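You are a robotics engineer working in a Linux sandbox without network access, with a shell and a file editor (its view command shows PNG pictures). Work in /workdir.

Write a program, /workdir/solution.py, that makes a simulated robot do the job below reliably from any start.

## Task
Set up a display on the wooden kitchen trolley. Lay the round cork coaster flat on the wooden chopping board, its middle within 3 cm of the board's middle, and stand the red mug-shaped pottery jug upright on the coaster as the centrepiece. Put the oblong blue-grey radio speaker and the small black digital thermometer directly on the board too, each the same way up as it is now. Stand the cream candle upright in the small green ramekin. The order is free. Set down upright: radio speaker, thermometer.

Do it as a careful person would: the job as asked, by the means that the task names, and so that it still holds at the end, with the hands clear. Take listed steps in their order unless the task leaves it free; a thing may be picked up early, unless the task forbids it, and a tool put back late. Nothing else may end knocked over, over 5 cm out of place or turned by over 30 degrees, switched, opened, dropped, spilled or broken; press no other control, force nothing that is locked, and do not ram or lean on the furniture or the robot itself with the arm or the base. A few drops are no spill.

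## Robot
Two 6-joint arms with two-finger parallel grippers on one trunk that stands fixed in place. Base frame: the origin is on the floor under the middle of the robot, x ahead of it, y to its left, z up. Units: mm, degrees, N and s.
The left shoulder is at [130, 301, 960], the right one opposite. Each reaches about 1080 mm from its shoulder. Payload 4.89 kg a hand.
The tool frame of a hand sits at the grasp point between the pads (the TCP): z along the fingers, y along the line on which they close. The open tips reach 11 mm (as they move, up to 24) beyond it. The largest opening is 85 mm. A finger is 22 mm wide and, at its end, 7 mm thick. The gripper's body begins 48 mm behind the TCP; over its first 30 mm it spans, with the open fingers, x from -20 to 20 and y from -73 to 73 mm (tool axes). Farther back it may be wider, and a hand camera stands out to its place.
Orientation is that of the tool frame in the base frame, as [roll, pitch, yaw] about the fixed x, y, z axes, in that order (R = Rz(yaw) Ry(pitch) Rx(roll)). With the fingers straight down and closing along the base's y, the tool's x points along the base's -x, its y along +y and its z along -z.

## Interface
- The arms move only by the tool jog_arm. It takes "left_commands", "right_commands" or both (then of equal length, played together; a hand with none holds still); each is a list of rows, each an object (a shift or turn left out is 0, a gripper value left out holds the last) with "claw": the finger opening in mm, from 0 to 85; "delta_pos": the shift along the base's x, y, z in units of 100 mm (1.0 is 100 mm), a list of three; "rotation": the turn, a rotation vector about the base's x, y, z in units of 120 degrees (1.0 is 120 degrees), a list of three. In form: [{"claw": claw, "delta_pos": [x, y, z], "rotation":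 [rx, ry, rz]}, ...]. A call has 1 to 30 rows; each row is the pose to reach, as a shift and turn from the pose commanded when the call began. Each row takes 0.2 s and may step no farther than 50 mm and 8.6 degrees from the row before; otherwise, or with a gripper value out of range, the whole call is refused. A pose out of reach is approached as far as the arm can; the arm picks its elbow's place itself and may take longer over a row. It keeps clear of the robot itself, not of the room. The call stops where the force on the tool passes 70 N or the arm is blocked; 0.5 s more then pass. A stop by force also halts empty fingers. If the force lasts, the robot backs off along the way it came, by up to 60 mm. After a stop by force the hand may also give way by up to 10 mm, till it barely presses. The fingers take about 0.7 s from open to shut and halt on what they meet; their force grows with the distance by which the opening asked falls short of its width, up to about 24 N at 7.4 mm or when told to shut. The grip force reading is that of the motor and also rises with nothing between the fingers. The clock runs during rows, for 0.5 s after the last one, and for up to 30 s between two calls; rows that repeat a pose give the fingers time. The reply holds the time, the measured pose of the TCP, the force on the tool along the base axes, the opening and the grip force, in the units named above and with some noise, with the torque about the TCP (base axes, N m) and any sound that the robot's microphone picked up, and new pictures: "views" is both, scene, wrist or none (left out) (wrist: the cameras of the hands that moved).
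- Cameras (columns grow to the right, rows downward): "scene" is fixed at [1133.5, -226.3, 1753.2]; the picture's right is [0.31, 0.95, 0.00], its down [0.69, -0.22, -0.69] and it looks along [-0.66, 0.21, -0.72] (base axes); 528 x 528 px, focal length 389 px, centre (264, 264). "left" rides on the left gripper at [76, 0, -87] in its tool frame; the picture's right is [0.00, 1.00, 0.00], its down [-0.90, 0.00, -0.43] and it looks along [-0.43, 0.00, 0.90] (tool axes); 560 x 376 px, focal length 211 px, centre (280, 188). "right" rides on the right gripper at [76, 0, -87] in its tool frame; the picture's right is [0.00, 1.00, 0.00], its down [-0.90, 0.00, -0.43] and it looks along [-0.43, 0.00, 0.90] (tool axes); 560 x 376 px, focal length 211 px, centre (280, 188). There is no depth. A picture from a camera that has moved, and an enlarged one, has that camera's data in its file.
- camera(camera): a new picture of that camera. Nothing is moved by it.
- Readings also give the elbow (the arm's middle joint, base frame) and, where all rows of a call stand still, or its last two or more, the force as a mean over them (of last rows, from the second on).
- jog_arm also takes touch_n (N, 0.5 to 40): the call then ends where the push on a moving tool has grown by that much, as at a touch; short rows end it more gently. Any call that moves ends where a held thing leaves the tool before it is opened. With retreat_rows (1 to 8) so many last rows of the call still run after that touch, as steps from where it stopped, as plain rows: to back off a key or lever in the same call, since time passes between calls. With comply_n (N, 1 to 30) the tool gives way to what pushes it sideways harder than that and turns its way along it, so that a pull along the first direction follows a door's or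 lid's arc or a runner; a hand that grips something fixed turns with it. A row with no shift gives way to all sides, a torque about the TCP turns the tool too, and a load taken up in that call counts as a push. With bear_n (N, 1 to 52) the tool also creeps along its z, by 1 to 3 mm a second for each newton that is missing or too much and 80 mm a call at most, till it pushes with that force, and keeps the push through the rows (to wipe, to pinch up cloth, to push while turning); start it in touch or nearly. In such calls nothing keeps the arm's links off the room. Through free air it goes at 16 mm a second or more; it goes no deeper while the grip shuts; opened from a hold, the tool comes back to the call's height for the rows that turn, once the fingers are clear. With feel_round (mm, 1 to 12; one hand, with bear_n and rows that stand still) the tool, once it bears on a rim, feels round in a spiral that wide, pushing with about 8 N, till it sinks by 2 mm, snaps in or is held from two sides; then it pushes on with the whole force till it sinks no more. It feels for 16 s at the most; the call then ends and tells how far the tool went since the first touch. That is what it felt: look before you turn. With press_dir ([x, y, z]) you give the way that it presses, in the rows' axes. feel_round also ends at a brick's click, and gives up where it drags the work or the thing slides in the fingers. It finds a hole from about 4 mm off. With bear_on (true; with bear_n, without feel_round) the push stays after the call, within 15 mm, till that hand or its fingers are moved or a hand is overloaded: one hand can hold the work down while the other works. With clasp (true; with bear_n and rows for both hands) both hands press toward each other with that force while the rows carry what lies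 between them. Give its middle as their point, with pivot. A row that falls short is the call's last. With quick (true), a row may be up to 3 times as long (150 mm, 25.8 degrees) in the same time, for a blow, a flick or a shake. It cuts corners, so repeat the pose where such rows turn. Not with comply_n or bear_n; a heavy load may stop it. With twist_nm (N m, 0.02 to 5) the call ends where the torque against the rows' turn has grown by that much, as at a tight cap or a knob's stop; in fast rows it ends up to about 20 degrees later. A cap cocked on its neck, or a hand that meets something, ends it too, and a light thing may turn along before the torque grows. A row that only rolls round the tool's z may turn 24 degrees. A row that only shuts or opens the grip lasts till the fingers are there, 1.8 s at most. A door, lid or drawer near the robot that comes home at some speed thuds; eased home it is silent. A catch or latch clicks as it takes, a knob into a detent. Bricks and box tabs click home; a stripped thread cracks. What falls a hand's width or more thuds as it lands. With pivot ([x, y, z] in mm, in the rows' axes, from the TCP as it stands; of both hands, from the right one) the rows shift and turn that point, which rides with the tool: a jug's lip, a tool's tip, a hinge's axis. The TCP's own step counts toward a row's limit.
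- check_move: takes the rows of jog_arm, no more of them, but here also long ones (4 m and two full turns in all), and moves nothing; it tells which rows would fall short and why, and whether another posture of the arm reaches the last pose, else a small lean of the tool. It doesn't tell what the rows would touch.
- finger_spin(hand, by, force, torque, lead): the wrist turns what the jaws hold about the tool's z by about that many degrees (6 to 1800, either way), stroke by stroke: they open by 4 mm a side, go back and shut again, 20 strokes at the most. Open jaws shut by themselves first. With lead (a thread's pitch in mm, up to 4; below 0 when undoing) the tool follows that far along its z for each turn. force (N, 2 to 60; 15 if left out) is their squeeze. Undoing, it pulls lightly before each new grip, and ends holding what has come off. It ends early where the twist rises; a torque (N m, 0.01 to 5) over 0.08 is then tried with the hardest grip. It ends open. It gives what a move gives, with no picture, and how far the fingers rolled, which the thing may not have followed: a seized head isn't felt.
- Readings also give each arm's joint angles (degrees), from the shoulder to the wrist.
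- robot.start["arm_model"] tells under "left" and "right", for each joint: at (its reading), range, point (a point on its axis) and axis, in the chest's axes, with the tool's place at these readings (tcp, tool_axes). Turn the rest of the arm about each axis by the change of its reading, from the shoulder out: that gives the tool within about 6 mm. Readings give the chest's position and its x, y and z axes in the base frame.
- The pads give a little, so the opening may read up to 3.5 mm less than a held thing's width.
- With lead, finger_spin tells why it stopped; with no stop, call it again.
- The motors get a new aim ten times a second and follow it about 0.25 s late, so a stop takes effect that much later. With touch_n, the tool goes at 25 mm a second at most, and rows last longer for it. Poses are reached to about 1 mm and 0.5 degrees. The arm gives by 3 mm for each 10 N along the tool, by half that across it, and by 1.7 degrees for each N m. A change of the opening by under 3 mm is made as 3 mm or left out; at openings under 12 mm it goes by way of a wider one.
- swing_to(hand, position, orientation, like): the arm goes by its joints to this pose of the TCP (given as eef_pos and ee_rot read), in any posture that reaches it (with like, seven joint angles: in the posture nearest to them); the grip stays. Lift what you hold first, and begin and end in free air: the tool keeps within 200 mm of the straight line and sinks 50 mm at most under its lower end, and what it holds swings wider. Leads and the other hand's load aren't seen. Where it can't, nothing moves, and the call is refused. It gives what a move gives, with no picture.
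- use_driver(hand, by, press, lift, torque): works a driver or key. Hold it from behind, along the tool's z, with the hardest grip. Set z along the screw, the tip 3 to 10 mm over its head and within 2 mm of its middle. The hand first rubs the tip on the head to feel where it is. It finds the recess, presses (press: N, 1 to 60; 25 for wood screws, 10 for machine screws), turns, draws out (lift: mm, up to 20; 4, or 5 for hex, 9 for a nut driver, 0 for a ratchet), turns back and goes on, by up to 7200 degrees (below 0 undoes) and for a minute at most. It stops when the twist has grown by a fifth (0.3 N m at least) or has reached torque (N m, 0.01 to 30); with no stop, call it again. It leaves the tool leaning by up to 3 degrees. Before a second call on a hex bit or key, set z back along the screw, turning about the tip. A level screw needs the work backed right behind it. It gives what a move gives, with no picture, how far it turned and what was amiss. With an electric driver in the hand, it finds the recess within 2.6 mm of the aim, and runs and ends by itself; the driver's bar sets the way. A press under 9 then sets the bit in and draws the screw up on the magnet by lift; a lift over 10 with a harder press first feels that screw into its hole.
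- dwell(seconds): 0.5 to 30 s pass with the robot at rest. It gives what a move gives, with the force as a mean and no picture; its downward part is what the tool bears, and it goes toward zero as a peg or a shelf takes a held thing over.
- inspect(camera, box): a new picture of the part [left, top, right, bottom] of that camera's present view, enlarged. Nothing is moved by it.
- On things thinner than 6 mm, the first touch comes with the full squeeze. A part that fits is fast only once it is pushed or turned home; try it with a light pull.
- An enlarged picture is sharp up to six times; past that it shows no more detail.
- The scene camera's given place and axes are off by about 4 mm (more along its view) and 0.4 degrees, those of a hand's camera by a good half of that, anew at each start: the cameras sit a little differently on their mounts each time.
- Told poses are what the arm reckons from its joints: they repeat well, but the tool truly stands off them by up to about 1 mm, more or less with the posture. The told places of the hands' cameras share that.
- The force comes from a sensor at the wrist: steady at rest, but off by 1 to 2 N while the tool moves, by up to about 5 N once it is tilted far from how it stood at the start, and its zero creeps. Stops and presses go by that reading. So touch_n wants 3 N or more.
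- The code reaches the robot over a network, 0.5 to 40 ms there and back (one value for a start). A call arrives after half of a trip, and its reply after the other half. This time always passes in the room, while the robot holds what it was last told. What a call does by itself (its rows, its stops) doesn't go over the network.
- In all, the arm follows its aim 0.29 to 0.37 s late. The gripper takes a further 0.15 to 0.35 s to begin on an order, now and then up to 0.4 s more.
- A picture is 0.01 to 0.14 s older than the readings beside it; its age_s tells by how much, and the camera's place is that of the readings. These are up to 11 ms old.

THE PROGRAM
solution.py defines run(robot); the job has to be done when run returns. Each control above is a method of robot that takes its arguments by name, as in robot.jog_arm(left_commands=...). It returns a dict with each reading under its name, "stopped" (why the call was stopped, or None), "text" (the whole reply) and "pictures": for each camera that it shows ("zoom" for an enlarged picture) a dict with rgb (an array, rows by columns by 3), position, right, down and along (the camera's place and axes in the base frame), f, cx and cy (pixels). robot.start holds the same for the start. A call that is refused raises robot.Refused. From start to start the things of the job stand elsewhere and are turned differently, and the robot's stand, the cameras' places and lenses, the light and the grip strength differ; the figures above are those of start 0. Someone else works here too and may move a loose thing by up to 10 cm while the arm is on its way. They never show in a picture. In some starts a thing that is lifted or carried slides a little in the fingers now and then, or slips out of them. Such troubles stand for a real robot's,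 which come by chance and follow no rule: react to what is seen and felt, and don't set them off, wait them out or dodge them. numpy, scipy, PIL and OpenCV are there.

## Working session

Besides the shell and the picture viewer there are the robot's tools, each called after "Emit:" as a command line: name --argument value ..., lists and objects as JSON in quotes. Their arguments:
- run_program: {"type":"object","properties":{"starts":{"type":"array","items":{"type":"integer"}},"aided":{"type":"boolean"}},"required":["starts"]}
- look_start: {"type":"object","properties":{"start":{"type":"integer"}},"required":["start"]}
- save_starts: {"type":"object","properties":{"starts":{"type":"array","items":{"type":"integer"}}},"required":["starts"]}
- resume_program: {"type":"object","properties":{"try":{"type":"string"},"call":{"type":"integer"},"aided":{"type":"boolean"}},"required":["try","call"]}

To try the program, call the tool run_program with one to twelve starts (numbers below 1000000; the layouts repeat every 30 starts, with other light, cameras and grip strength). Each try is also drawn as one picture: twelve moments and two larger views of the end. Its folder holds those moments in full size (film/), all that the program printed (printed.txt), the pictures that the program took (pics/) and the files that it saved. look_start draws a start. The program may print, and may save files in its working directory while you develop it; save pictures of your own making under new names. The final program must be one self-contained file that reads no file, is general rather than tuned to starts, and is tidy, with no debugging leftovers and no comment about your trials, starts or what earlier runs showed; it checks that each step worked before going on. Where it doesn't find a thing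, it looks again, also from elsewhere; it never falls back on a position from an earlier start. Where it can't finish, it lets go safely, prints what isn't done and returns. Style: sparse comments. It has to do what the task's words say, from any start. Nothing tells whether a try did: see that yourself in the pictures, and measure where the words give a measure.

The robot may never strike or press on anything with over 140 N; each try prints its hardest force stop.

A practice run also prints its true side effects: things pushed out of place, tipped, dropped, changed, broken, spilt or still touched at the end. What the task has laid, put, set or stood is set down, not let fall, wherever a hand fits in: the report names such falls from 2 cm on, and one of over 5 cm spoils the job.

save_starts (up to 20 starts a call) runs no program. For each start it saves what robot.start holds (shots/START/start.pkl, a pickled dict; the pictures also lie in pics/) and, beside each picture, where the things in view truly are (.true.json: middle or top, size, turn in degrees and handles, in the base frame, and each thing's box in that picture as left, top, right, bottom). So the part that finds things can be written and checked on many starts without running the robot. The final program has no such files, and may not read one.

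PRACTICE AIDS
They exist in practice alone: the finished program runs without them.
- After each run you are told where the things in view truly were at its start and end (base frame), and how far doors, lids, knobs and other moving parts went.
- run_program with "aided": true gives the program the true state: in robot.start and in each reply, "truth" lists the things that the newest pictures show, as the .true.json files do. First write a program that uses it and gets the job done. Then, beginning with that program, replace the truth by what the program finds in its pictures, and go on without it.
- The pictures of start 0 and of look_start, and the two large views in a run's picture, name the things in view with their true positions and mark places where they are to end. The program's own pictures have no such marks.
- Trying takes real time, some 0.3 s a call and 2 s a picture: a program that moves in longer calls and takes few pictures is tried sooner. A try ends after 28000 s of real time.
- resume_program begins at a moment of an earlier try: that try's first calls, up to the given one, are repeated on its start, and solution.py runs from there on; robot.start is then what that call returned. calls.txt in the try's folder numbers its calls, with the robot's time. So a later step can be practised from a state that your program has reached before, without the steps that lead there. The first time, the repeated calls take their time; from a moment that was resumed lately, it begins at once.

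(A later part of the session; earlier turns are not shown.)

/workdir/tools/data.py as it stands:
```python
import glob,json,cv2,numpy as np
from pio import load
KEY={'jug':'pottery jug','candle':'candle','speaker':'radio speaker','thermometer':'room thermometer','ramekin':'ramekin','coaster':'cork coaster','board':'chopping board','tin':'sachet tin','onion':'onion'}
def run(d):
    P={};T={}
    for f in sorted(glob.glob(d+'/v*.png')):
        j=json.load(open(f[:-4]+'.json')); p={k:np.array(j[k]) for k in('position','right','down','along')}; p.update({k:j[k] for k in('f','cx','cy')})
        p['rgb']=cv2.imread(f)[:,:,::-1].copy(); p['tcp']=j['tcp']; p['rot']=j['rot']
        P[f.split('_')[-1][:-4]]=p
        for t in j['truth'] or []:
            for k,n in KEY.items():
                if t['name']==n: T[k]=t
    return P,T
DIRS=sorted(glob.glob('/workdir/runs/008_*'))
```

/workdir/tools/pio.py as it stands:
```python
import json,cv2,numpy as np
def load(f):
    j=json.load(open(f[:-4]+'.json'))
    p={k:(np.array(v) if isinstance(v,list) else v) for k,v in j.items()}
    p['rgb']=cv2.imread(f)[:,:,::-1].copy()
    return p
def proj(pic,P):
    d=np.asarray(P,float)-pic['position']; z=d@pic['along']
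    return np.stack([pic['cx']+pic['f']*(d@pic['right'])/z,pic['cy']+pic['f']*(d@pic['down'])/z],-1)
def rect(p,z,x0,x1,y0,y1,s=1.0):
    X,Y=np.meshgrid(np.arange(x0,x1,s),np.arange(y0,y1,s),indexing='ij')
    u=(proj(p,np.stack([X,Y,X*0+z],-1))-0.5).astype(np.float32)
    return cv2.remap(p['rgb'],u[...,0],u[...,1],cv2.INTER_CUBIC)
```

```bash
cd /workdir; mkdir -p src; cat > src/a_head.py <<'E'
"""Set up a display on the kitchen trolley: coaster, jug, speaker and thermometer on the board, candle in the ramekin.

The left hand looks, drags and carries from above. The coaster is wider than the jaws, so it is dragged over the
trolley's front edge, where the right hand takes it by its faces. Units: mm, degrees, N.
"""
from dataclasses import dataclass, replace

import cv2
import numpy as np
from scipy.optimize import least_squares
from scipy.spatial.transform import Rotation

UP = np.array([0.0, 0.0, 1.0])
TOP = 900.0
GROOVE_INSET = 20.0
WOOD = np.array([215.0, 188.0, 145.0]) / 255
CELL = 2.0
GRID = np.stack(np.meshgrid(np.arange(160, 1000, CELL), np.arange(-100, 720, CELL), indexing="ij"), -1)


def heading(angle):
    return np.array([np.cos(np.radians(angle)), np.sin(np.radians(angle)), 0.0])


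def bearing(v):
    return float(np.degrees(np.arctan2(v[1], v[0])))


def wrap(angle, period=360.0):
    return (angle + period / 2) % period - period / 2


def turn(axis, angle):
    return Rotation.from_rotvec(np.asarray(axis, float) * angle, degrees=True).as_matrix()


def ring(radius, z, n=36):
    a = np.linspace(0, 2 * np.pi, n, endpoint=False)
    return np.c_[radius * np.cos(a), radius * np.sin(a), np.full(n, float(z))]


def ramp(x, zero, one):
    return np.clip((x - zero) / (one - zero), 0, 1)


E
cat > src/b_things.py <<'E'
# ---------------------------------------------------------------- things

@dataclass(frozen=True)
class Shape:
    """A rounded box, an upright cylinder ("disc") or a cylinder lying along its own x ("roll")."""
    kind: str
    size: tuple
    rounding: float = 0.0

    def points(self):
        x, y, z = self.size
        if self.kind == "disc":
            return np.vstack([ring(x / 2 - self.rounding, 0), ring(x / 2, z)])
        if self.kind == "roll":
            return np.vstack([ring(y / 2, end * x / 2)[:, [2, 0, 1]] for end in (-1, 1)]) + UP * z / 2
        r = self.rounding
        ball = np.vstack([ring(np.cos(a), np.sin(a), 16) for a in np.radians(np.arange(-90, 91, 22.5))])
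        core = np.array([[i, j, k] for i in (-1, 1) for j in (-1, 1) for k in (-1, 1)]) * (np.array(self.size) / 2 - r)
        return np.vstack([c + r * ball[(ball * c >= -1e-6).all(1)] for c in core]) + UP * z / 2


SHAPES = {
    "trolley": Shape("box", (555, 490, 0.1)),
    "board": Shape("box", (400, 274, 18), 2),
    "coaster": Shape("disc", (100, 100, 5)),
    "jug": Shape("disc", (69, 69, 100), 2),
    "candle": Shape("disc", (50, 50, 100)),
    "ramekin": Shape("disc", (84, 84, 44), 3),
    "speaker": Shape("box", (170, 55, 62), 18),
    "thermometer": Shape("box", (56, 22, 55), 3),
    "tin": Shape("disc", (84, 84, 146)),
    "onion": Shape("disc", (62, 62, 62)),
}
POINTS = {}
HANDLE = np.array([[r, 0, z] for r, z in ((44, 90), (52, 90), (60, 90), (68, 86), (70, 72), (70, 58), (68, 44),
                                          (60, 34), (50, 32))], float)


@dataclass
class Thing:
    name: str
    shape: Shape
    foot: np.ndarray
    yaw: float = 0.0
    score: float = 0.0

    @property
    def top(self):
        return self.foot[2] + self.shape.size[2]

    @property
    def upright(self):
        return self.shape == SHAPES[self.name]

    def world(self, local):
        return np.asarray(local, float) @ turn(UP, self.yaw).T + self.foot

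    def local(self, points):
        return (points - self.foot) @ turn(UP, self.yaw)

    def points(self):
        if self.shape not in POINTS:
            POINTS[self.shape] = self.shape.points()
        return self.world(POINTS[self.shape])

    def outside(self, points):
        """Signed distance of points from the footprint, seen from above."""
        p = self.local(points)[..., :2]
        half = np.array(self.shape.size[:2]) / 2
        if self.shape.kind == "disc":
            return np.linalg.norm(p, axis=-1) - half[0]
        q = np.abs(p) - half
        return np.linalg.norm(np.maximum(q, 0), axis=-1) + np.minimum(q.max(-1), 0)

    def distance(self, points):
        """Signed distance of points from the column under the thing's top."""
        side, above = self.outside(points), points[..., 2] - self.top
        return np.hypot(np.maximum(side, 0), np.maximum(above, 0)) + np.minimum(np.maximum(side, above), 0)

    def parts(self):
        if self.name != "jug" or not self.upright:
            return [self]
        return [self, Thing("handle", Shape("box", (46, 12, 96)), self.world([53, 0, 0]), self.yaw)]

    def shifted(self, step):
        return replace(self, foot=self.foot + [step[0], step[1], 0], yaw=self.yaw + step[2])


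def apart(a, b):
    return float(np.linalg.norm(np.asarray(a)[:2] - np.asarray(b)[:2]))


def tip_reach(gap):
    """How far the fingertips stand beyond the TCP at this opening."""
    return float(np.sqrt(57.5 ** 2 - (gap / 2 - 5.6) ** 2)) - 33.0


def hand_boxes(gap):
    """The hand as boxes (low corner, high corner) in the tool frame."""
    g, t = gap / 2, tip_reach(gap)
    finger = [((-11, g, t - 7), (11, g + 8, t)), ((-11, g, t - 38), (11, g + 14, t - 7)),
              ((-16, g, t - 54), (16, g + 30, t - 36)), ((-20, 10, -95), (20, 62 + gap / 8, t - 62))]
    mirrored = [((a[0], -b[1], a[2]), (b[0], -a[1], b[2])) for a, b in finger]
    body = [((-38, -40, -150), (38, 40, -62)), ((-58, -17, -108), (-36, 17, -58)), ((60, -22, -112), (94, 22, -76))]
    return finger + mirrored + body


def box_points(low, high, step):
    axes = [np.linspace(a, b, max(2, int(np.ceil((b - a) / step)) + 1)) for a, b in zip(low, high)]
    return np.stack(np.meshgrid(*axes), -1).reshape(-1, 3)


E
cat > src/c_vision.py <<'E'
# ---------------------------------------------------------------- vision

class View:
    """A picture from the left hand, balanced on the wood's colour. mount is the camera's error, shared by all views."""

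    def __init__(self, picture, tcp, tool, gap, mount):
        self.mount = mount
        self.origin = np.array(picture["position"], float)
        self.axes = np.column_stack([picture[k] for k in ("right", "down", "along")])
        self.f, self.centre = picture["f"], np.array([picture["cx"], picture["cy"]]) - 0.5
        rgb = picture["rgb"].astype(np.float32) / 255
        h, s, v = cv2.split(cv2.cvtColor(cv2.blur(rgb, (3, 3)), cv2.COLOR_RGB2HSV))
        wood = (h > 18) & (h < 58) & (s > 0.12) & (s < 0.55) & (v > 0.5)
        if wood.mean() > 0.03:
            rgb = rgb * (WOOD / np.median(rgb[wood], axis=0)).astype(np.float32)
        self.rgb = cv2.GaussianBlur(rgb, (0, 0), 0.7)
        self.hsv = cv2.split(cv2.cvtColor(self.rgb, cv2.COLOR_RGB2HSV))
        self.colours = {}
        self.clear = np.ones(rgb.shape[:2], np.float32)
        for low, high in hand_boxes(gap)[:8]:
            corners = box_points(np.array(low) - 3, np.array(high) + 3, 1e3)
            corners[:, 2] = np.maximum(corners[:, 2], -60)
            cv2.fillConvexPoly(self.clear, cv2.convexHull(self.project(tcp + corners @ tool.T).astype(np.int32)), 0)

    @property
    def eye(self):
        return self.origin + self.axes @ self.mount[:3]

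    def project(self, points):
        p = (points - self.eye) @ (self.axes @ Rotation.from_rotvec(self.mount[3:], degrees=True).as_matrix())
        return self.f * p[..., :2] / np.maximum(p[..., 2:], 1.0) + self.centre

    def sample(self, image, pixels):
        u = np.atleast_2d(pixels).astype(np.float32)
        values = cv2.remap(image, u.reshape(len(u), -1, 2), None, cv2.INTER_LINEAR)
        return values.reshape(u.shape[:-1] + image.shape[2:])

    def plan(self, image, z):
        """The image laid onto the level plane at z, and where that plane is in view."""
        u = self.project(np.dstack([GRID, np.full(GRID.shape[:2], z)]))
        return self.sample(image, u), self.sample(self.clear, u) > 0.99

    def sees(self, points, others=()):
        seen = self.sample(self.clear, self.project(points)) > 0.99
        for other in others:
            if other.top - other.foot[2] > 20:
                rise = np.linspace(0.1, 1, 8)[:, None] * np.maximum(other.top - points[:, 2], 0)
                rays = (self.eye - points) / (self.eye[2] - points[:, 2:])
                inside = other.outside(points + rise[..., None] * rays).min(0) < 2
                seen &= ~(inside & (points[:, 2] < other.top))
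        return seen

    def colour(self, name):
        """How much each pixel looks like the named thing, from 0 to 1."""
        if name not in self.colours:
            h, s, v = self.hsv

            def hue(middle, full, none):
                return ramp(np.abs(wrap(h - middle)), none, full)

            rules = {
                "jug": lambda: hue(4, 12, 18) * ramp(s, 0.35, 0.5) * ramp(v, 0.02, 0.05),
                "ramekin": lambda: hue(120, 45, 62) * ramp(s, 0.1, 0.17) * ramp(v, 0.04, 0.08),
                "speaker": lambda: (np.maximum(hue(190, 50, 80), ramp(s, 0.14, 0.08)) * ramp(s, 0.4, 0.3)
                                    * ramp(v, 0.22, 0.36) * ramp(v, 0.75, 0.65)),
                "thermometer": lambda: ramp(v, 0.44, 0.36) * ramp(s * v, 0.1, 0.06),
                "candle": lambda: ramp(s, 0.28, 0.17) * ramp(v, 0.55, 0.7),
                "coaster": lambda: hue(35, 6, 12) * ramp(s, 0.3, 0.4) * ramp(s, 0.68, 0.58) * ramp(v, 0.4, 0.55),
                "tin": lambda: hue(300, 35, 45) * ramp(s, 0.25, 0.4) * ramp(v, 0.1, 0.2),
                "onion": lambda: hue(30, 7, 11) * ramp(s, 0.52, 0.6) * ramp(v, 0.5, 0.65),
                "wood": lambda: hue(37, 15, 25) * ramp(s, 0.08, 0.16) * ramp(v, 0.4, 0.55),
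            }
            self.colours[name] = rules.get(name, rules["wood"])().astype(np.float32)
        return self.colours[name]


def mosaic(views, make):
    """The mean over the views of a plan image, where make(view) gives the image and its valid cells."""
    total, count = 0.0, 0.0
    for view in views:
        image, valid = make(view)
        total, count = total + image * valid, count + valid
    return total / np.maximum(count, 1), count > 0


def edge_field(view, z):
    """Edges on the plane at z as complex numbers: strength up to 1, at twice the angle of their normal."""
    image, valid = view.plan(view.rgb, z)
    gx, gy = (cv2.Sobel(image, cv2.CV_32F, *d, scale=0.125) for d in ((0, 1), (1, 0)))
    field = (gx * gx - gy * gy).sum(2) + 2j * (gx * gy).sum(2)
    return field / (np.abs(field) + 0.03 ** 2), cv2.erode(valid.astype(np.uint8), np.ones((5, 5))) > 0


def correlate(image, kernel):
    return cv2.filter2D(image.astype(np.float32), -1, kernel.astype(np.float32), borderType=cv2.BORDER_CONSTANT)


def footprint(shape, yaw):
    """Signed distance from a footprint on a patch of the grid around it."""
    n = int((np.hypot(*shape.size[:2]) / 2 + 16) / CELL)
    axis = np.arange(-n, n + 1) * CELL
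    points = np.stack(np.meshgrid(axis, axis, [0.0], indexing="ij"), -1)[:, :, 0]
    return Thing("", shape, np.zeros(3), yaw).outside(points)


def outline_votes(field, distance, inset=0.0):
    gx, gy = np.gradient(distance)
    weight = np.exp(-0.5 * ((distance + inset) / 2.0) ** 2)
    kernel = weight * np.exp(2j * np.arctan2(gy, gx)) / weight.sum()
    return correlate(field.real, kernel.real) + correlate(field.imag, kernel.imag)


def region_votes(image, distance):
    inside, around = distance < -2, (distance > 3) & (distance < 14)
    return correlate(image, inside / inside.sum() - 0.7 * around / around.sum())


def candidates(views, name, shape, z, allowed, count):
    """The likeliest places and turns of a thing with its foot at z."""
    height = shape.size[2]
    field = mosaic(views, lambda v: edge_field(v, z + height))[0]

    def solid(view):
        layers = [view.plan(view.colour(name), z + height * k) for k in ((0.3, 0.6, 0.9) if height > 20 else (1,))]
        valid = np.any([ok for _, ok in layers], axis=0)
        return np.min([np.where(ok, image, 1) for image, ok in layers], axis=0), valid

    filled = mosaic(views, solid)[0]
    yaws = {"trolley": np.arange(-12, 13, 1.5), "board": np.arange(-45, 46, 1.5)}.get(name, np.arange(0, 180, 10))
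    if shape.kind == "disc":
        yaws = [0.0]
    votes = []
    for yaw in yaws:
        distance = footprint(shape, yaw)
        vote = region_votes(filled, distance)
        if name in ("trolley", "board", "coaster", "candle"):
            vote = 0.3 * vote + outline_votes(field, distance)
        if name == "board":
            vote += outline_votes(field, distance, GROOVE_INSET)
        votes.append(vote)
    best, which = np.where(allowed, np.max(votes, axis=0), -1), np.argmax(votes, axis=0)
    found = []
    for _ in range(count):
        cell = np.unravel_index(np.argmax(best), best.shape)
        if best[cell] > 0.08:
            found.append(Thing(name, shape, np.r_[GRID[cell], z], float(yaws[which[cell]]), float(best[cell])))
        best[np.linalg.norm(GRID - GRID[cell], axis=-1) < 20] = -1
    return found


def trace(view, corners):
    """Even points along a closed convex outline, with their outward normals in the picture."""
    u = view.project(corners)
    order = cv2.convexHull(u.astype(np.float32), returnPoints=False).ravel()
    order = np.r_[order, order[0]]
    steps = np.diff(u[order], axis=0)
    run = np.r_[0, np.cumsum(np.linalg.norm(steps, axis=1))]
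    at = (np.arange(120) + 0.5) * run[-1] / 120
    points = np.column_stack([np.interp(at, run, corners[order, k]) for k in range(3)])
    along = steps[np.searchsorted(run, at) - 1]
    return points, along[:, ::-1] * [1, -1] / np.linalg.norm(along, axis=1, keepdims=True)


def match_outline(view, thing, reach, others):
    """Outline points of the thing with the picture's edges within reach (mm) of them: points, normals, pixels, weights."""
    if thing.name == "board":
        corner = np.array(thing.shape.size) * [0.5, 0.5, 1] - [GROOVE_INSET, GROOVE_INSET, 0]
        points, normals = trace(view, thing.world(corner * [[1, 1, 1], [1, -1, 1], [-1, -1, 1], [-1, 1, 1]]))
    else:
        points, normals = trace(view, thing.points())
    seen = view.sees(points, others)
    points, normals = points[seen], normals[seen]
    if not len(points):
        return points, normals, normals, np.zeros(0)
    start = view.project(points)
    span = max(2.0, reach * view.f / np.linalg.norm(thing.foot + UP * thing.shape.size[2] - view.eye))
    offsets = np.arange(-span - 2, span + 2.01, 0.25)
    line = start[:, None] + offsets[:, None] * normals[:, None]
    across = (normals[:, ::-1] * [1, -1])[:, None]
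    profile = np.mean([view.sample(view.rgb, line + k * across) for k in (-2, 0, 2)], axis=0)
    if thing.name == "board":
        grey = profile.mean(2)
        strength = np.maximum(np.minimum(grey[:, :-16], grey[:, 16:]) - grey[:, 8:-8], 0) * 2
    else:
        strength = np.linalg.norm(profile[:, 12:-4] - profile[:, 4:-12], axis=2)
        colour = view.sample(view.colour(thing.name), line)
        strength *= 0.5 + 0.3 * colour[:, :-16] + 0.2 * (colour[:, :-16] - colour[:, 16:])
    offsets = offsets[8:-8]
    best = np.argmax(strength * np.exp(-0.5 * (offsets / span) ** 2), axis=1)
    weights = ramp(strength[np.arange(len(best)), best], 0.008, 0.04)
    return points, normals, start + offsets[best, None] * normals, weights


def misses(view, match, points):
    """By how many mm the points lie off their matched edges."""
    _, normals, pixels, _ = match
    return ((view.project(points) - pixels) * normals).sum(1) * np.linalg.norm(points - view.eye, axis=1) / view.f


def fit(views, thing, others=(), reaches=(9, 6, 4, 2.5, 2.5), calibrate=False):
    """Move a thing till its outline lies on the pictures' edges; its score is the share of the outline that does."""
    mount = views[0].mount
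    for reach in reaches:
        matches = [match_outline(view, thing, reach, others) for view in views]
        weights = np.concatenate([m[3] for m in matches])
        if len(weights) < 40:
            return replace(thing, score=0.0)
        local = [thing.local(m[0]) for m in matches]
        spin = float(thing.shape.kind != "disc")

        def errors(x):
            if calibrate:
                mount[:] = x[3:]
            moved = thing.shifted(x[:3] * [1, 1, spin])
            return np.concatenate([misses(v, m, moved.world(p)) for v, m, p in zip(views, matches, local)])

        def cost(x):
            e = errors(x)
            soft = e * np.sqrt(weights / (1 + (e / (0.35 * reach)) ** 2) ** 0.75)
            return np.r_[soft, x[:3] * 0.1, x[3:] / np.array([1, 1, 1, 0.12, 0.12, 0.12])[:len(x) - 3]]

        x = least_squares(cost, np.r_[0.0, 0.0, 0.0, mount if calibrate else []], max_nfev=12).x
        score = float(np.mean(weights * ramp(np.abs(errors(x)), 2.5, 1.2)))
        thing = replace(thing.shifted(x[:3] * [1, 1, spin]), score=score)
    return thing


E
cat > tools/t1.py <<'E'
import sys,time; sys.path.insert(0,'/workdir/tools')
from data import *
exec(''.join(open(f).read() for f in sorted(glob.glob('/workdir/src/[a-c]_*.py'))))
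np.set_printoptions(precision=1,suppress=True,linewidth=170)
def mk(P,mount):
    return {k:View(p,np.array(p['tcp']),Rotation.from_euler('xyz',p['rot'],degrees=True).as_matrix(),85,mount) for k,p in P.items()}
if __name__=='__main__':
  for d in DIRS:
    P,T=run(d); mount=np.zeros(6); V=mk(P,mount); S=[V[k] for k in('s0','s1','s2','s3')]
    t0=time.time()
    al=np.ones(GRID.shape[:2],bool)
    b=candidates(S,'board',SHAPES['board'],TOP,al,2); t1=time.time()
    B=fit(S,b[0],calibrate=True); t2=time.time()
    t=candidates(S,'trolley',SHAPES['trolley'],TOP,al,2); Tr=fit(S,t[0])
    print(d[-2:],'%.2f %.2f'%(b[0].score,b[1].score),B.foot[:2]-T['board']['centre'][:2],'%.1f %.2f'%(wrap(B.yaw-T['board']['yaw'],180),B.score),mount[:3],mount[3:]*10,'| %.2f %.2f'%(t[0].score,t[1].score),Tr.foot,'%.1f %.2f'%(Tr.yaw,Tr.score),'%.1f %.1f'%(t1-t0,t2-t1))
E
python3 tools/t1.py
```

```text
Traceback (most recent call last):
  File "/workdir/tools/t1.py", line 9, in <module>
    P,T=run(d); mount=np.zeros(6); V=mk(P,mount); S=[V[k] for k in('s0','s1','s2','s3')]
                                     ~~^^^^^^^^^
  File "/workdir/tools/t1.py", line 6, in mk
    return {k:View(p,np.array(p['tcp']),Rotation.from_euler('xyz',p['rot'],degrees=True).as_matrix(),85,mount) for k,p in P.items()}
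                                        ~~~~~~~~~~~~~~~~~~~^^^^^^^^^^^^^^^^^^^^^^^^^^^^^
  File "scipy/spatial/transform/_rotation.pyx", line 1428, in scipy.spatial.transform._rotation.Rotation.from_euler
  File "scipy/spatial/transform/_rotation.pyx", line 541, in scipy.spatial.transform._rotation._format_angles
ValueError: Expected `angles` to be at most 2-dimensional with width equal to number of axes specified, got () for shape
```

```bash
cd /workdir; python3 - <<'E'
s=open('tools/t1.py').read()
s=s.replace("""    return {k:View(p,np.array(p['tcp']),Rotation.from_euler('xyz',p['rot'],degrees=True).as_matrix(),85,mount) for k,p in P.items()}""","""    o={}
    for k,p in P.items():
        R=np.column_stack([p['right'],p['down'],p['along']])@np.array([[0,1,0],[-.9026,0,-.4305],[-.4305,0,.9026]])
        o[k]=View(p,p['position']-R@[76,0,-87],R,85,mount)
    return o""")
open('tools/t1.py','w').write(s)
E
python3 tools/t1.py
```

```text
31 1.32 1.19 [-1.5  2.3] -0.2 0.92 [-0.7  0.5  2. ] [-1.  -1.4 -1.4] | 0.64 0.57 [541.5 331.2 900. ] -1.7 0.59 3.5 0.1
32 1.15 0.94 [0.1 2.6] -0.1 0.90 [-0.  -1.6 -0.6] [ 0.5 -0.4  2.6] | 0.81 0.60 [542.8 333.4 900. ] -1.9 0.80 3.5 0.1
33 1.12 0.93 [ 2.3 -1.7] -0.1 0.91 [-0.2  0.9  0.3] [-1.2 -0.8 -1.1] | 0.74 0.59 [595.7 279.4 900. ] -2.1 0.60 3.5 0.1
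34 1.38 1.20 [ 2.6 -0.2] 0.2 0.90 [ 1.3 -0.7  0.7] [-0.5 -0.1  1.1] | 0.76 0.58 [596.1 330.7 900. ] -2.0 0.66 3.4 0.1
39 1.22 1.08 [0.8 0.4] -0.3 0.90 [-1.9  0.5  3.3] [-1.5 -2.7  0.7] | 0.53 0.52 [578.9 247.9 900. ] -5.5 0.45 3.5 0.1
43 1.08 0.88 [-1.6  0.9] 0.3 0.92 [-0.3 -1.9 -3.8] [ 2.9 -2.1  0.6] | 0.57 0.54 [588.3 282.5 900. ] -2.0 0.46 3.4 0.1
46 1.14 0.93 [-1.8 -1. ] -0.1 0.92 [ 0.7 -1.2 -2.7] [ 0.4 -0.6  0.2] | 0.73 0.52 [591.3 330.1 900. ] -2.0 0.64 3.7 0.1
49 1.07 0.85 [ 1.  -0.4] -0.2 0.91 [2.3 1.7 2.2] [-3.8  1.1  0.4] | 0.57 0.50 [591.7 280.9 900. ] -2.1 0.55 3.5 0.1
52 1.37 1.10 [-0.2 -1.6] 0.0 0.88 [0.4 0.3 1. ] [-0.8  0.1  0.9] | 0.67 0.61 [591.4 221.2 900. ] -1.2 0.53 3.5 0.1
54 1.34 1.09 [0.9 0.3] -0.2 0.88 [-0.3 -0.2 -1.6] [ 0.6 -1.6  1.5] | 0.62 0.56 [591.2 279.1 900. ] -2.0 0.50 3.3 0.1
55 1.15 0.93 [-0.6  0.4] -0.0 0.93 [ 0.6 -0.2 -2.2] [2.  0.1 1.7] | 0.78 0.54 [592.9 331.5 900. ] -2.0 0.64 3.5 0.1
56 1.10 0.92 [-1.1 -1.1] 0.0 0.91 [ 0.7  0.8 -5. ] [-0.3 -0.9 -0.1] | 0.77 0.57 [541.8 330.  900. ] -1.8 0.67 3.5 0.1
```

```bash
cd /workdir; python3 - <<'E'
s=open('src/c_vision.py').read()
s=s.replace("""            if other.top - other.foot[2] > 20:
                rise = np.linspace(0.1, 1, 8)[:, None] * np.maximum(other.top - points[:, 2], 0)
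                rays = (self.eye - points) / (self.eye[2] - points[:, 2:])
                inside = other.outside(points + rise[..., None] * rays).min(0) < 2
                seen &= ~(inside & (points[:, 2] < other.top))
""","""            rise = np.linspace(0.1, 1, 8)[:, None] * np.maximum(other.top - points[:, 2], 0)
            rays = (self.eye - points) / (self.eye[2] - points[:, 2:])
            inside = other.outside(points + rise[..., None] * rays).min(0) < 3
            seen &= ~(inside & (points[:, 2] < other.top - 1))
""")
s=s.replace('''def candidates(views, name, shape, z, allowed, count):
    """The likeliest places and turns of a thing with its foot at z."""
    height = shape.size[2]
    field = mosaic(views, lambda v: edge_field(v, z + height))[0]
''','''def candidates(views, name, shape, z, allowed, count, unknown=False):
    """The likeliest places and turns of a thing with its foot at z; cells marked unknown count for nothing."""
    height = shape.size[2]
    field = np.where(unknown, 0, mosaic(views, lambda v: edge_field(v, z + height))[0])
''')
s=s.replace("filled = mosaic(views, solid)[0]","filled = np.where(unknown, 0.8, mosaic(views, solid)[0])")
s=s.replace('''np.arange(-12, 13, 1.5), "board": np.arange(-45, 46, 1.5)}.get(name, np.arange(0, 180, 10))''','''np.arange(-10, 11, 2), "board": np.arange(-44, 45, 2)}.get(name, np.arange(0, 180, 10))''')
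s+='''def colour_share(views, thing, others):
    """How well the thing's colour fills its outline, less half of how well it fills a band around it."""
    inner, outer = [], []
    middle = thing.foot + UP * thing.shape.size[2] * 0.7
    for view in views:
        points, normals = trace(view, thing.points())
        image = view.colour(thing.name)
        body = np.vstack([middle + k * (points - middle) for k in (0.25, 0.55, 0.85)])
        inner += list(view.sample(image, view.project(body))[view.sees(body, others)])
        band = view.project(points) + normals * 7 * view.f / np.linalg.norm(middle - view.eye)
        outer += list(view.sample(image, band)[view.sees(points, others)])
    return np.mean(inner) - 0.5 * np.mean(outer) if len(inner) > 100 and outer else 0.0


def handle_bearing(views, jug):
    votes = np.zeros(120)
    for view in views:
        hull = cv2.convexHull(view.project(jug.points()).astype(np.float32))
        image = view.colour("jug") - 0.4
        image = cv2.fillConvexPoly(image * view.clear, hull.astype(np.int32), 0)
        image = cv2.polylines(image, [hull.astype(np.int32)], True, 0, 5)
        u = view.project(np.array([replace(jug, yaw=3.0 * k).world(HANDLE) for k in range(120)]))
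        votes += view.sample(image, u).sum(1)
    return 3.0 * float(np.argmax(votes + np.roll(votes, 1) + np.roll(votes, -1)))


'''
open('src/c_vision.py','w').write(s)
E
cat > tools/t2.py <<'E'
import sys; sys.path.insert(0,'/workdir/tools')
from t1 import *
from collections import defaultdict
G3=np.dstack([GRID,GRID[...,0]*0])
def tr(T,k):
    t=T[k]; c=np.array(t['centre']); c[2]=t['foot_top_z'][0]
    if k=='jug': c-=22*heading(t['yaw'])
    return Thing(k,SHAPES[k],c,t['yaw'])
def find(S,k,B,Tr,others):
    on=B.outside(G3)<0
    c=candidates(S,k,SHAPES[k],TOP,(Tr.outside(G3)<0)&~on,3)+candidates(S,k,SHAPES[k],TOP+18,on,2)
    o=[]
    for t in c:
        f=fit(S,t,others); o.append((f.score*max(colour_share(S,f,others),0),f.score,t.score,f))
    o.sort(key=lambda a:-a[0]); 
    if k=='jug': o[0][3].yaw=handle_bearing(S,o[0][3])
    o=[o[0]]+[a for a in o[1:] if apart(a[3].foot,o[0][3].foot)>15]
    return o
if __name__=='__main__':
  E=defaultdict(list)
  for d in DIRS:
    P,T=run(d); mount=np.zeros(6); V=mk(P,mount); S=[V[k] for k in('s0','s1','s2','s3')]
    al=np.ones(GRID.shape[:2],bool)
    B=fit(S,candidates(S,'board',SHAPES['board'],TOP,al,1)[0],calibrate=True)
    t=candidates(S,'trolley',SHAPES['trolley'],TOP,al,2,B.outside(G3)<10); Tr=fit(S,t[0],[B])
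    print(d[-2:],'%.2f %.2f'%(t[0].score,t[1].score),Tr.foot[:2],'%.1f %.2f'%(Tr.yaw,Tr.score),end=' ; ')
    for k in ('jug','ramekin','speaker','candle','thermometer','coaster','tin','onion'):
        g=tr(T,k); others=[tr(T,n) for n in T if n!=k]
        for tag,VV in(('S',S),('C',[V[k]] if k in V else None)):
            if VV is None: continue
            t0=time.time(); o=find(VV,k,B,Tr,others if tag=='C' else []); f=o[0][3]
            E[k,tag].append([*(f.foot-g.foot)[:2],wrap(f.yaw-g.yaw,360 if k=='jug' else 180) if k in('jug','speaker','thermometer') else 0,o[0][0],o[0][1],o[0][2],o[1][0] if len(o)>1 else 0,time.time()-t0])
  print(); np.set_printoptions(precision=2)
  for k,v in E.items():
    v=np.array(v); print(k,'mean',v[:,:3].mean(0),'max',np.abs(v[:,:3]).max(0),'min score,edge,coarse',v[:,3:6].min(0),'second,time',v[:,6:].max(0))
E
python3 tools/t2.py
```

```text
31 0.62 0.54 [541.5 331.3] -1.7 0.68 ; Traceback (most recent call last):
  File "/workdir/tools/t2.py", line 31, in <module>
    t0=time.time(); o=find(VV,k,B,Tr,others if tag=='C' else []); f=o[0][3]
                      ~~~~^^^^^^^^^^^^^^^^^^^^^^^^^^^^^^^^^^^^^^
  File "/workdir/tools/t2.py", line 17, in find
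    o=[o[0]]+[a for a in o[1:] if apart(a[3].foot,o[0][3].foot)>15]
       ~^^^
IndexError: list index out of range
```

```bash
cd /workdir; sed -i "s/    o.sort(key=lambda a:-a\[0\]); /    o.sort(key=lambda a:-a[0])\n    if not o: return [(0,0,0,Thing(k,SHAPES[k],np.zeros(3)))]/" tools/t2.py; python3 tools/t2.py
```

```text
31 0.62 0.54 [541.5 331.3] -1.7 0.68 ; 32 0.84 0.58 [542.8 333.4] -1.9 0.80 ; 33 0.76 0.54 [595.8 279.4] -2.1 0.60 ; 34 0.69 0.47 [595.5 330.5] -2.0 0.65 ; 39 0.51 0.49 [592.4 223.9] -1.1 0.43 ; 43 0.53 0.50 [588.3 282.4] -2.0 0.49 ; 46 0.75 0.49 [591.3 330. ] -2.0 0.64 ; 49 0.64 0.50 [591.7 280.9] -2.1 0.66 ; 52 0.61 0.59 [591.5 221.2] -1.1 0.53 ; 54 0.57 0.54 [592.8 279.1] -2.1 0.64 ; 55 0.78 0.51 [592.9 331.5] -2.0 0.64 ; 56 0.77 0.54 [541.8 330. ] -1.8 0.67 ; 
('jug', 'S') mean [0.97 1.52 3.  ] max [4.   3.99 6.  ] min score,edge,coarse [0.65 0.83 0.46] second,time [0.33 0.63]
('jug', 'C') mean [0.92 0.39 2.5 ] max [2.83 2.91 3.  ] min score,edge,coarse [0.69 0.78 0.49] second,time [0.32 0.3 ]
('ramekin', 'S') mean [1.28 8.09 0.  ] max [ 6.51 18.37  0.  ] min score,edge,coarse [0.38 0.48 0.55] second,time [0.4  0.63]
('ramekin', 'C') mean [1.14 1.7  0.  ] max [7.17 4.71 0.  ] min score,edge,coarse [0.53 0.53 0.54] second,time [0.32 0.32]
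('speaker', 'S') mean [ 34.23 -85.66  -5.22] max [276.42 530.4   52.17] min score,edge,coarse [0.2  0.38 0.33] second,time [0.45 1.18]
('speaker', 'C') mean [-6.8  -4.27 -1.07] max [77.72 31.38 31.58] min score,edge,coarse [0.09 0.3  0.28] second,time [0.64 0.58]
('candle', 'S') mean [-0.16  0.17  0.  ] max [2.41 2.53 0.  ] min score,edge,coarse [0.39 0.71 0.69] second,time [0.2  0.89]
('candle', 'C') mean [-0.95  0.26  0.  ] max [2.85 2.84 0.  ] min score,edge,coarse [0.72 0.83 0.7 ] second,time [0.23 0.4 ]
('thermometer', 'S') mean [-11.42   5.45  -0.06] max [130.17  60.96  11.07] min score,edge,coarse [0.29 0.46 0.43] second,time [0.45 0.97]
('thermometer', 'C') mean [-0.13  0.28 -0.09] max [2.78 3.15 0.52] min score,edge,coarse [0.75 0.95 0.79] second,time [0.64 0.59]
('coaster', 'S') mean [0.02 0.46 0.  ] max [2.53 3.06 0.  ] min score,edge,coarse [0.79 0.92 0.95] second,time [0.41 0.67]
('coaster', 'C') mean [0.05 0.58 0.  ] max [2.2  2.56 0.  ] min score,edge,coarse [0.71 0.92 0.38] second,time [0.26 0.39]
('tin', 'S') mean [-474.56 -322.19    0.  ] max [756. 519.   0.] min score,edge,coarse [0. 0. 0.] second,time [0.07 0.61]
('onion', 'S') mean [ 2.8  -1.44  0.  ] max [12.05 13.53  0.  ] min score,edge,coarse [0.28 0.4  0.3 ] second,time [0.28 0.71]
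```

```bash
cd /workdir; cat > tools/t3.py <<'E'
import sys; sys.path.insert(0,'/workdir/tools')
from t2 import *
def draw(v,things,img=None,col=(0,0,255)):
    im=img if img is not None else (np.clip(v.rgb,0,1)*255).astype(np.uint8)[:,:,::-1].copy()
    for t in things:
        h=cv2.convexHull((v.project(t.points())*16).astype(np.int32)); cv2.polylines(im,[h],True,col,1,cv2.LINE_AA,4)
    return im
def cmap(v):
    o=np.zeros(v.rgb.shape)
    for k,c in dict(jug=(0,0,255),ramekin=(0,255,0),speaker=(255,100,0),candle=(255,255,255),thermometer=(120,0,120),coaster=(0,100,130),tin=(255,0,255),onion=(0,200,255)).items(): o+=v.colour(k)[...,None]*np.array(c)
    return np.clip(o*v.clear[...,None],0,255).astype(np.uint8)
if __name__=='__main__':
  rows=[]
  for di,tags in((4,('s1','speaker','ramekin')),(8,('s3','speaker','ramekin'))):
    P,T=run(DIRS[di]); mount=np.zeros(6); V=mk(P,mount); S=[V[k] for k in('s0','s1','s2','s3')]
    al=np.ones(GRID.shape[:2],bool)
    B=fit(S,candidates(S,'board',SHAPES['board'],TOP,al,1)[0],calibrate=True)
    th=[tr(T,n) for n in T]+[Thing('trolley',SHAPES['trolley'],np.array([592,280.5,900]),-2)]
    rows+=[np.hstack([draw(V[t],th) for t in tags]),np.hstack([cmap(V[t]) for t in tags])]
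  cv2.imwrite('out/a.png',np.vstack(rows))
E
python3 tools/t3.py
```

```text
(no output)
```

View /workdir/out/a.png

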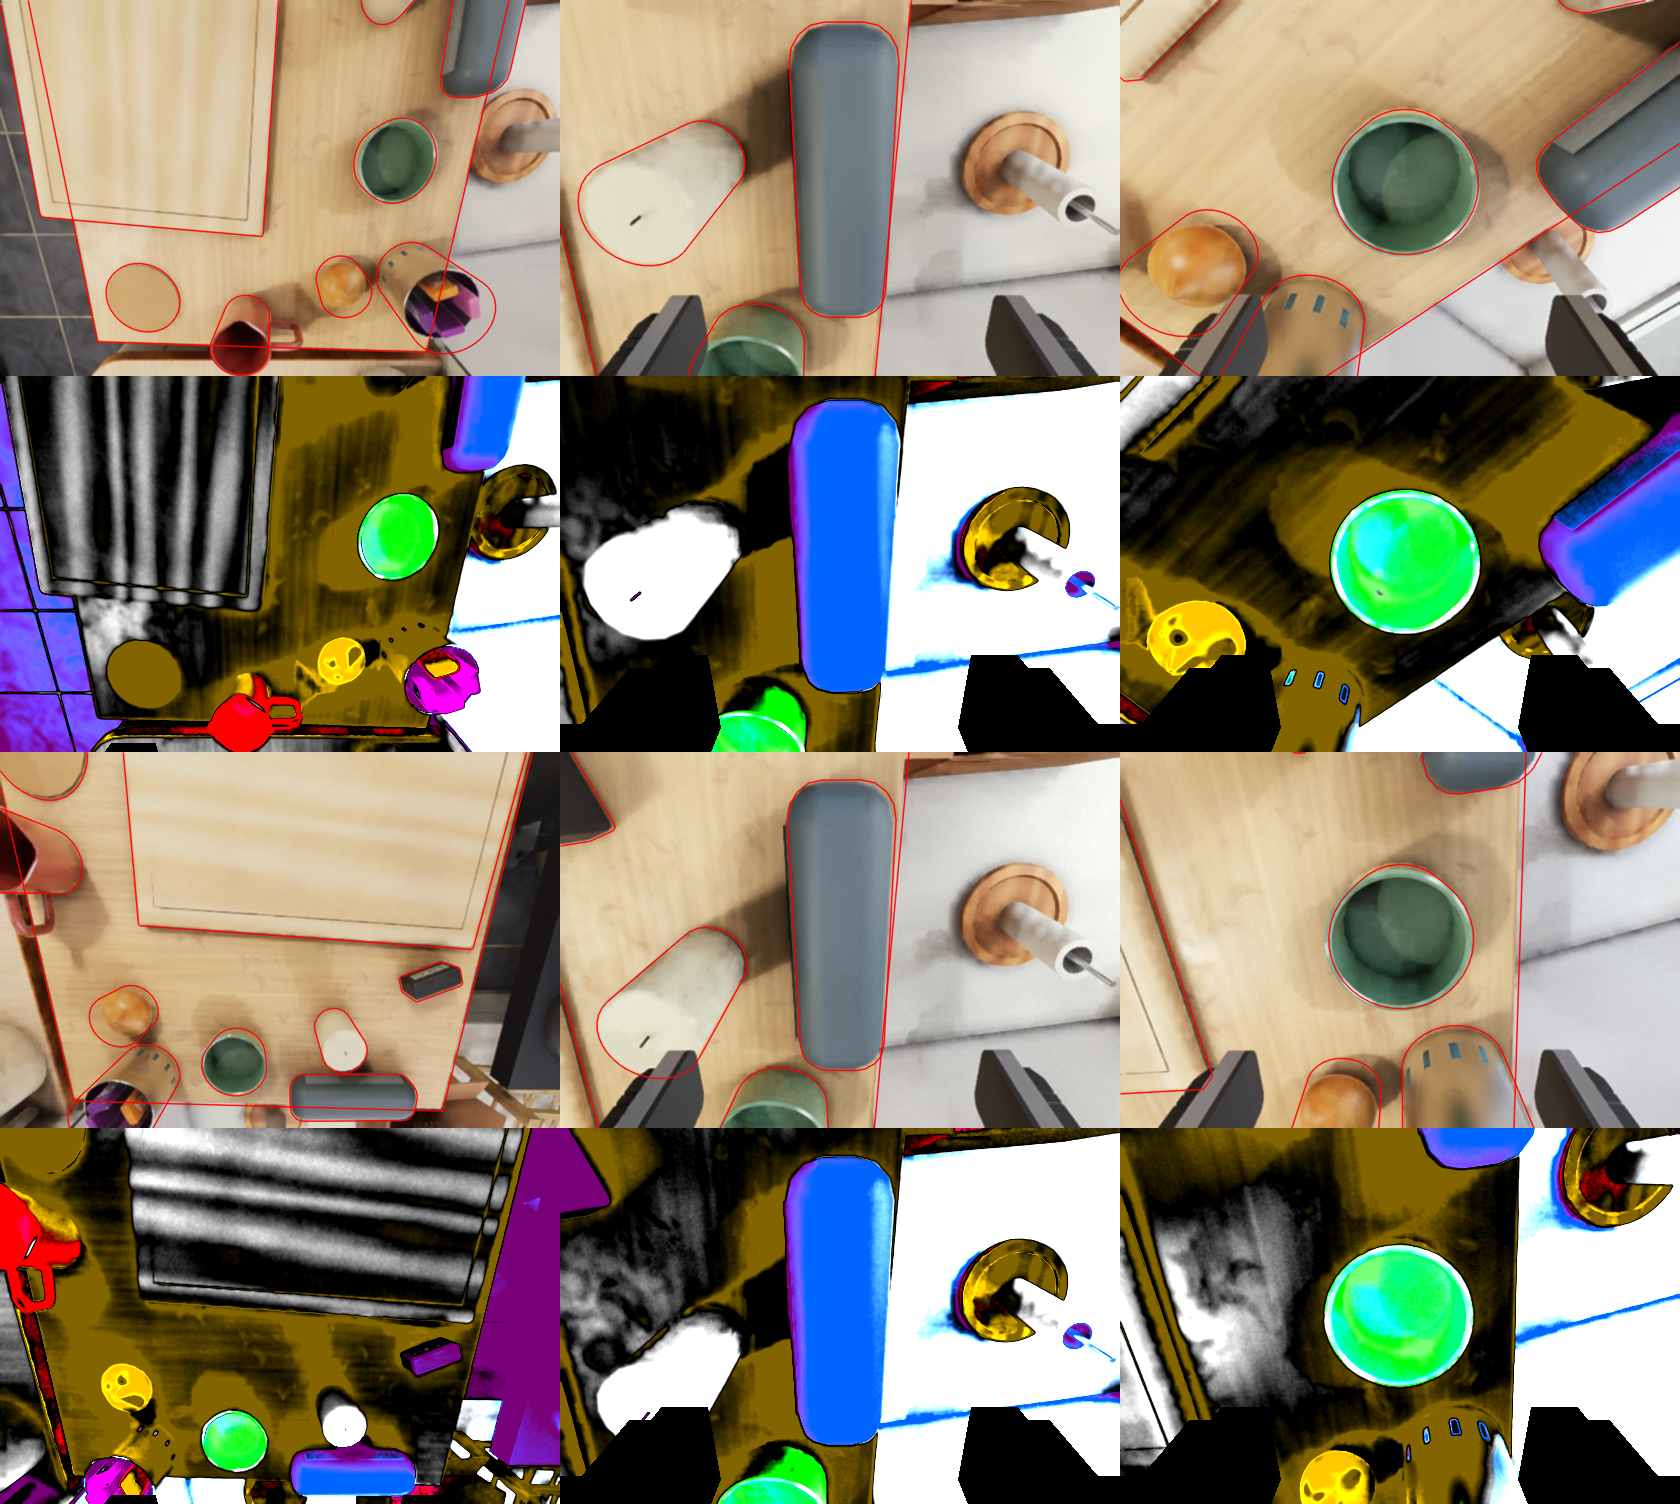

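```bash
cd /workdir; python3 - <<'E'
s=open('src/c_vision.py').read()
s=s.replace('''def region_votes(image, distance):
    inside, around = distance < -2, (distance > 3) & (distance < 14)
''','''def region_votes(image, distance):
    inside, around = (distance < -2) & (distance > -30), (distance > 3) & (distance < 14)
''')
s=s.replace('''        layers = [view.plan(view.colour(name), z + height * k) for k in ((0.3, 0.6, 0.9) if height > 20 else (1,))]
''','''        layers = [view.plan(view.colour(name), z + height * k) for k in levels]
''')
s=s.replace('''    height = shape.size[2]
    field =''','''    height = shape.size[2]
    levels = {"tin": (0.85,), "onion": (0.5,)}.get(name, (0.3, 0.6, 0.9) if height > 20 else (1,))
    field =''')
s=s.replace('''            vote = 0.3 * vote + outline_votes(field, distance)
''','''            vote = vote * (1.5 if name == "trolley" else 0.3) + outline_votes(field, distance)
''')
s=s.replace('''"speaker": lambda: (np.maximum(hue(190, 50, 80), ramp(s, 0.14, 0.08))''','''"speaker": lambda: (np.maximum(hue(200, 35, 65), ramp(s, 0.14, 0.08))''')
s+='''class Scene:
    """What is known of the trolley and the things on it."""

    def __init__(self):
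        self.things = {}

    def __getitem__(self, name):
        return self.things[name]

    def others(self, *names):
        return [part for name, thing in self.things.items() if name not in names + ("trolley",) for part in thing.parts()]

    def support(self, name, place):
        """The height at which the named thing rests at this place."""
        base = {"jug": "coaster", "candle": "ramekin"}.get(name)
        if base in self.things and apart(self[base].foot, place) < 28:
            return self[base].foot[2] + (RAMEKIN_FLOOR if base == "ramekin" else self[base].shape.size[2])
        return self["board"].top if self["board"].outside(np.r_[place[:2], 0]) < 0 else TOP

    def find_furniture(self, views):
        everywhere = np.ones(GRID.shape[:2], bool)
        for name in ("board", "trolley"):
            above = [self["board"]] if name == "trolley" else []
            hidden = above[0].outside(FLOOR) < 10 if above else False
            guesses = candidates(views, name, SHAPES[name], TOP, everywhere, 2, hidden)
            fits = [fit(views, guess, above) for guess in guesses]
            best = max(fits, key=lambda thing: thing.score, default=None)
            if best is None or best.score < 0.3:
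                return False
            self.things[name] = fit(views, best, above, calibrate=name == "board")
        return True

    def find_clutter(self, views):
        for name in ("tin", "onion"):
            for thing in candidates(views, name, SHAPES[name], TOP, self.free_cells(name), 1):
                if thing.score > 0.2:
                    self.things[name] = thing

    def free_cells(self, name):
        free = (self["trolley"].outside(FLOOR) < 5) | (self["board"].outside(FLOOR) < 0)
        shared = {"jug": ("coaster",), "coaster": ("jug",), "candle": ("ramekin",), "ramekin": ("candle",)}
        for other in self.others(name, "board", "onion", *shared.get(name, ())):
            free &= other.outside(FLOOR) > 4
        return free

    def judge(self, views, guess):
        others = self.others(guess.name)
        thing = fit(views, guess, others)
        z = self.support(thing.name, thing.foot)
        if abs(z - thing.foot[2]) > 1:
            thing = fit(views, replace(thing, foot=np.r_[thing.foot[:2], z]), others)
        return replace(thing, score=thing.score * max(colour_share(views, thing, others), 0))

    def search(self, views, name, shapes=None):
        """The best match for the named thing in these views, or None."""
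        free, on_board = self.free_cells(name), self["board"].outside(FLOOR) < 0
        guesses = []
        for shape in shapes or [SHAPES[name]]:
            guesses += candidates(views, name, shape, TOP, free & ~on_board, 3)
            guesses += candidates(views, name, shape, self["board"].top, free & on_board, 2)
        best = max((self.judge(views, guess) for guess in guesses), key=lambda thing: thing.score, default=None)
        if best and name == "jug" and best.upright:
            best.yaw = handle_bearing(views, best)
        return best


'''
open('src/c_vision.py','w').write(s)
s=open('src/a_head.py').read()
s=s.replace('''indexing="ij"), -1)
''','''indexing="ij"), -1)
FLOOR = np.dstack([GRID, np.zeros(GRID.shape[:2])])
''').replace("GROOVE_INSET = 20.0\n","GROOVE_INSET = 20.0\nRAMEKIN_FLOOR = 6.0\n")
open('src/a_head.py','w').write(s)
s=open('src/c_vision.py').read()
s=s.replace("self.project(np.dstack([GRID, np.full(GRID.shape[:2], z)]))","self.project(FLOOR + UP * z)")
open('src/c_vision.py','w').write(s)
E
cat > tools/t2.py <<'E'
import sys; sys.path.insert(0,'/workdir/tools')
from t1 import *
from collections import defaultdict
def tr(T,k):
    t=T[k]; c=np.array(t['centre']); c[2]=t['foot_top_z'][0]
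    if k=='jug': c-=22*heading(t['yaw'])
    return Thing(k,SHAPES[k],c,t['yaw'])
if __name__=='__main__':
  E=defaultdict(list)
  def rec(k,tag,f,t0):
    g=tr(T,k)
    E[k,tag].append([*(f.foot-g.foot)[:2],wrap(f.yaw-g.yaw,360 if k=='jug' else 180) if k in('jug','speaker','thermometer') else 0,f.score,time.time()-t0] if f else [99,99,0,0,0])
  for d in DIRS:
    P,T=run(d); mount=np.zeros(6); V=mk(P,mount); S=[V[k] for k in('s0','s1','s2','s3')]
    W=Scene(); W.find_furniture(S); Tr=W['trolley']
    print(d[-2:],Tr.foot[:2],'%.1f %.2f'%(Tr.yaw,Tr.score),end=' ; ')
    names=('jug','ramekin','speaker','candle','thermometer','coaster')
    for k in names:
        t0=time.time(); f=W.search(S,k); rec(k,'S',f,t0); W.things[k]=f
    W.find_clutter(S)
    for k in('tin','onion'): rec(k,'S',W.things.get(k),time.time())
    for k in names:
        t0=time.time(); f=W.search([V[k]],k); rec(k,'C',f,t0)
  print(); np.set_printoptions(precision=2)
  for k,v in E.items():
    v=np.array(v); print(k,'mean',v[:,:3].mean(0),'max',np.abs(v[:,:3]).max(0),'score',np.sort(v[:,3])[[0,1,6]],'t %.1f'%v[:,4].max())
E
python3 tools/t2.py
```

```text
31 [541.5 331.2] -1.7 0.67 ; 32 [542.8 333.4] -1.9 0.80 ; 33 [595.6 279.4] -2.1 0.61 ; 34 [595.6 330.5] -2.0 0.65 ; 39 [591.1 279.5] -2.0 0.59 ; 43 [588.3 282.5] -2.0 0.49 ; 46 [591.3 330.1] -2.0 0.64 ; 49 [591.7 280.8] -2.2 0.66 ; 52 [593.2 277.6] -1.7 0.62 ; 54 [592.9 279.1] -2.1 0.64 ; 55 [592.9 331.5] -2.0 0.64 ; 56 [541.8 330.1] -1.8 0.67 ; 
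('jug', 'S') mean [4.48 1.4  7.  ] max [41.1   4.03 51.  ] score [0.32 0.65 0.69] t 0.6
('ramekin', 'S') mean [1.28 8.1  0.  ] max [ 6.54 18.42  0.  ] score [0.38 0.42 0.5 ] t 0.6
('speaker', 'S') mean [ 2.08  1.21 -0.47] max [21.91 20.79  4.7 ] score [0.36 0.44 0.6 ] t 1.2
('candle', 'S') mean [-0.16  0.17  0.  ] max [2.41 2.52 0.  ] score [0.38 0.43 0.58] t 1.0
('thermometer', 'S') mean [ 44.55 -20.23  -1.04] max [537.14 245.22  13.94] score [0.38 0.54 0.7 ] t 1.2
('coaster', 'S') mean [0.01 0.47 0.  ] max [2.6  3.06 0.  ] score [0.78 0.79 0.85] t 0.9
('tin', 'S') mean [-4.5  0.5  0. ] max [8. 5. 0.] score [0.39 0.41 0.44] t 0.0
('onion', 'S') mean [-0.17 -3.17  0.  ] max [3. 5. 0.] score [0.77 0.8  0.82] t 0.0
('jug', 'C') mean [0.93 0.4  2.5 ] max [2.83 2.92 3.  ] score [0.69 0.69 0.71] t 0.3
('ramekin', 'C') mean [1.11 1.7  0.  ] max [7.19 4.73 0.  ] score [0.53 0.55 0.82] t 0.4
('speaker', 'C') mean [ 0.47 -0.01 -0.09] max [3.3  3.17 0.8 ] score [0.84 0.86 0.9 ] t 0.6
('candle', 'C') mean [-0.95  0.25  0.  ] max [2.86 2.83 0.  ] score [0.72 0.74 0.79] t 0.4
('thermometer', 'C') mean [-0.13  0.28 -0.1 ] max [2.79 3.16 0.53] score [0.75 0.89 0.95] t 0.6
('coaster', 'C') mean [0.05 0.59 0.  ] max [2.2  2.56 0.  ] score [0.71 0.73 0.86] t 0.4
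```

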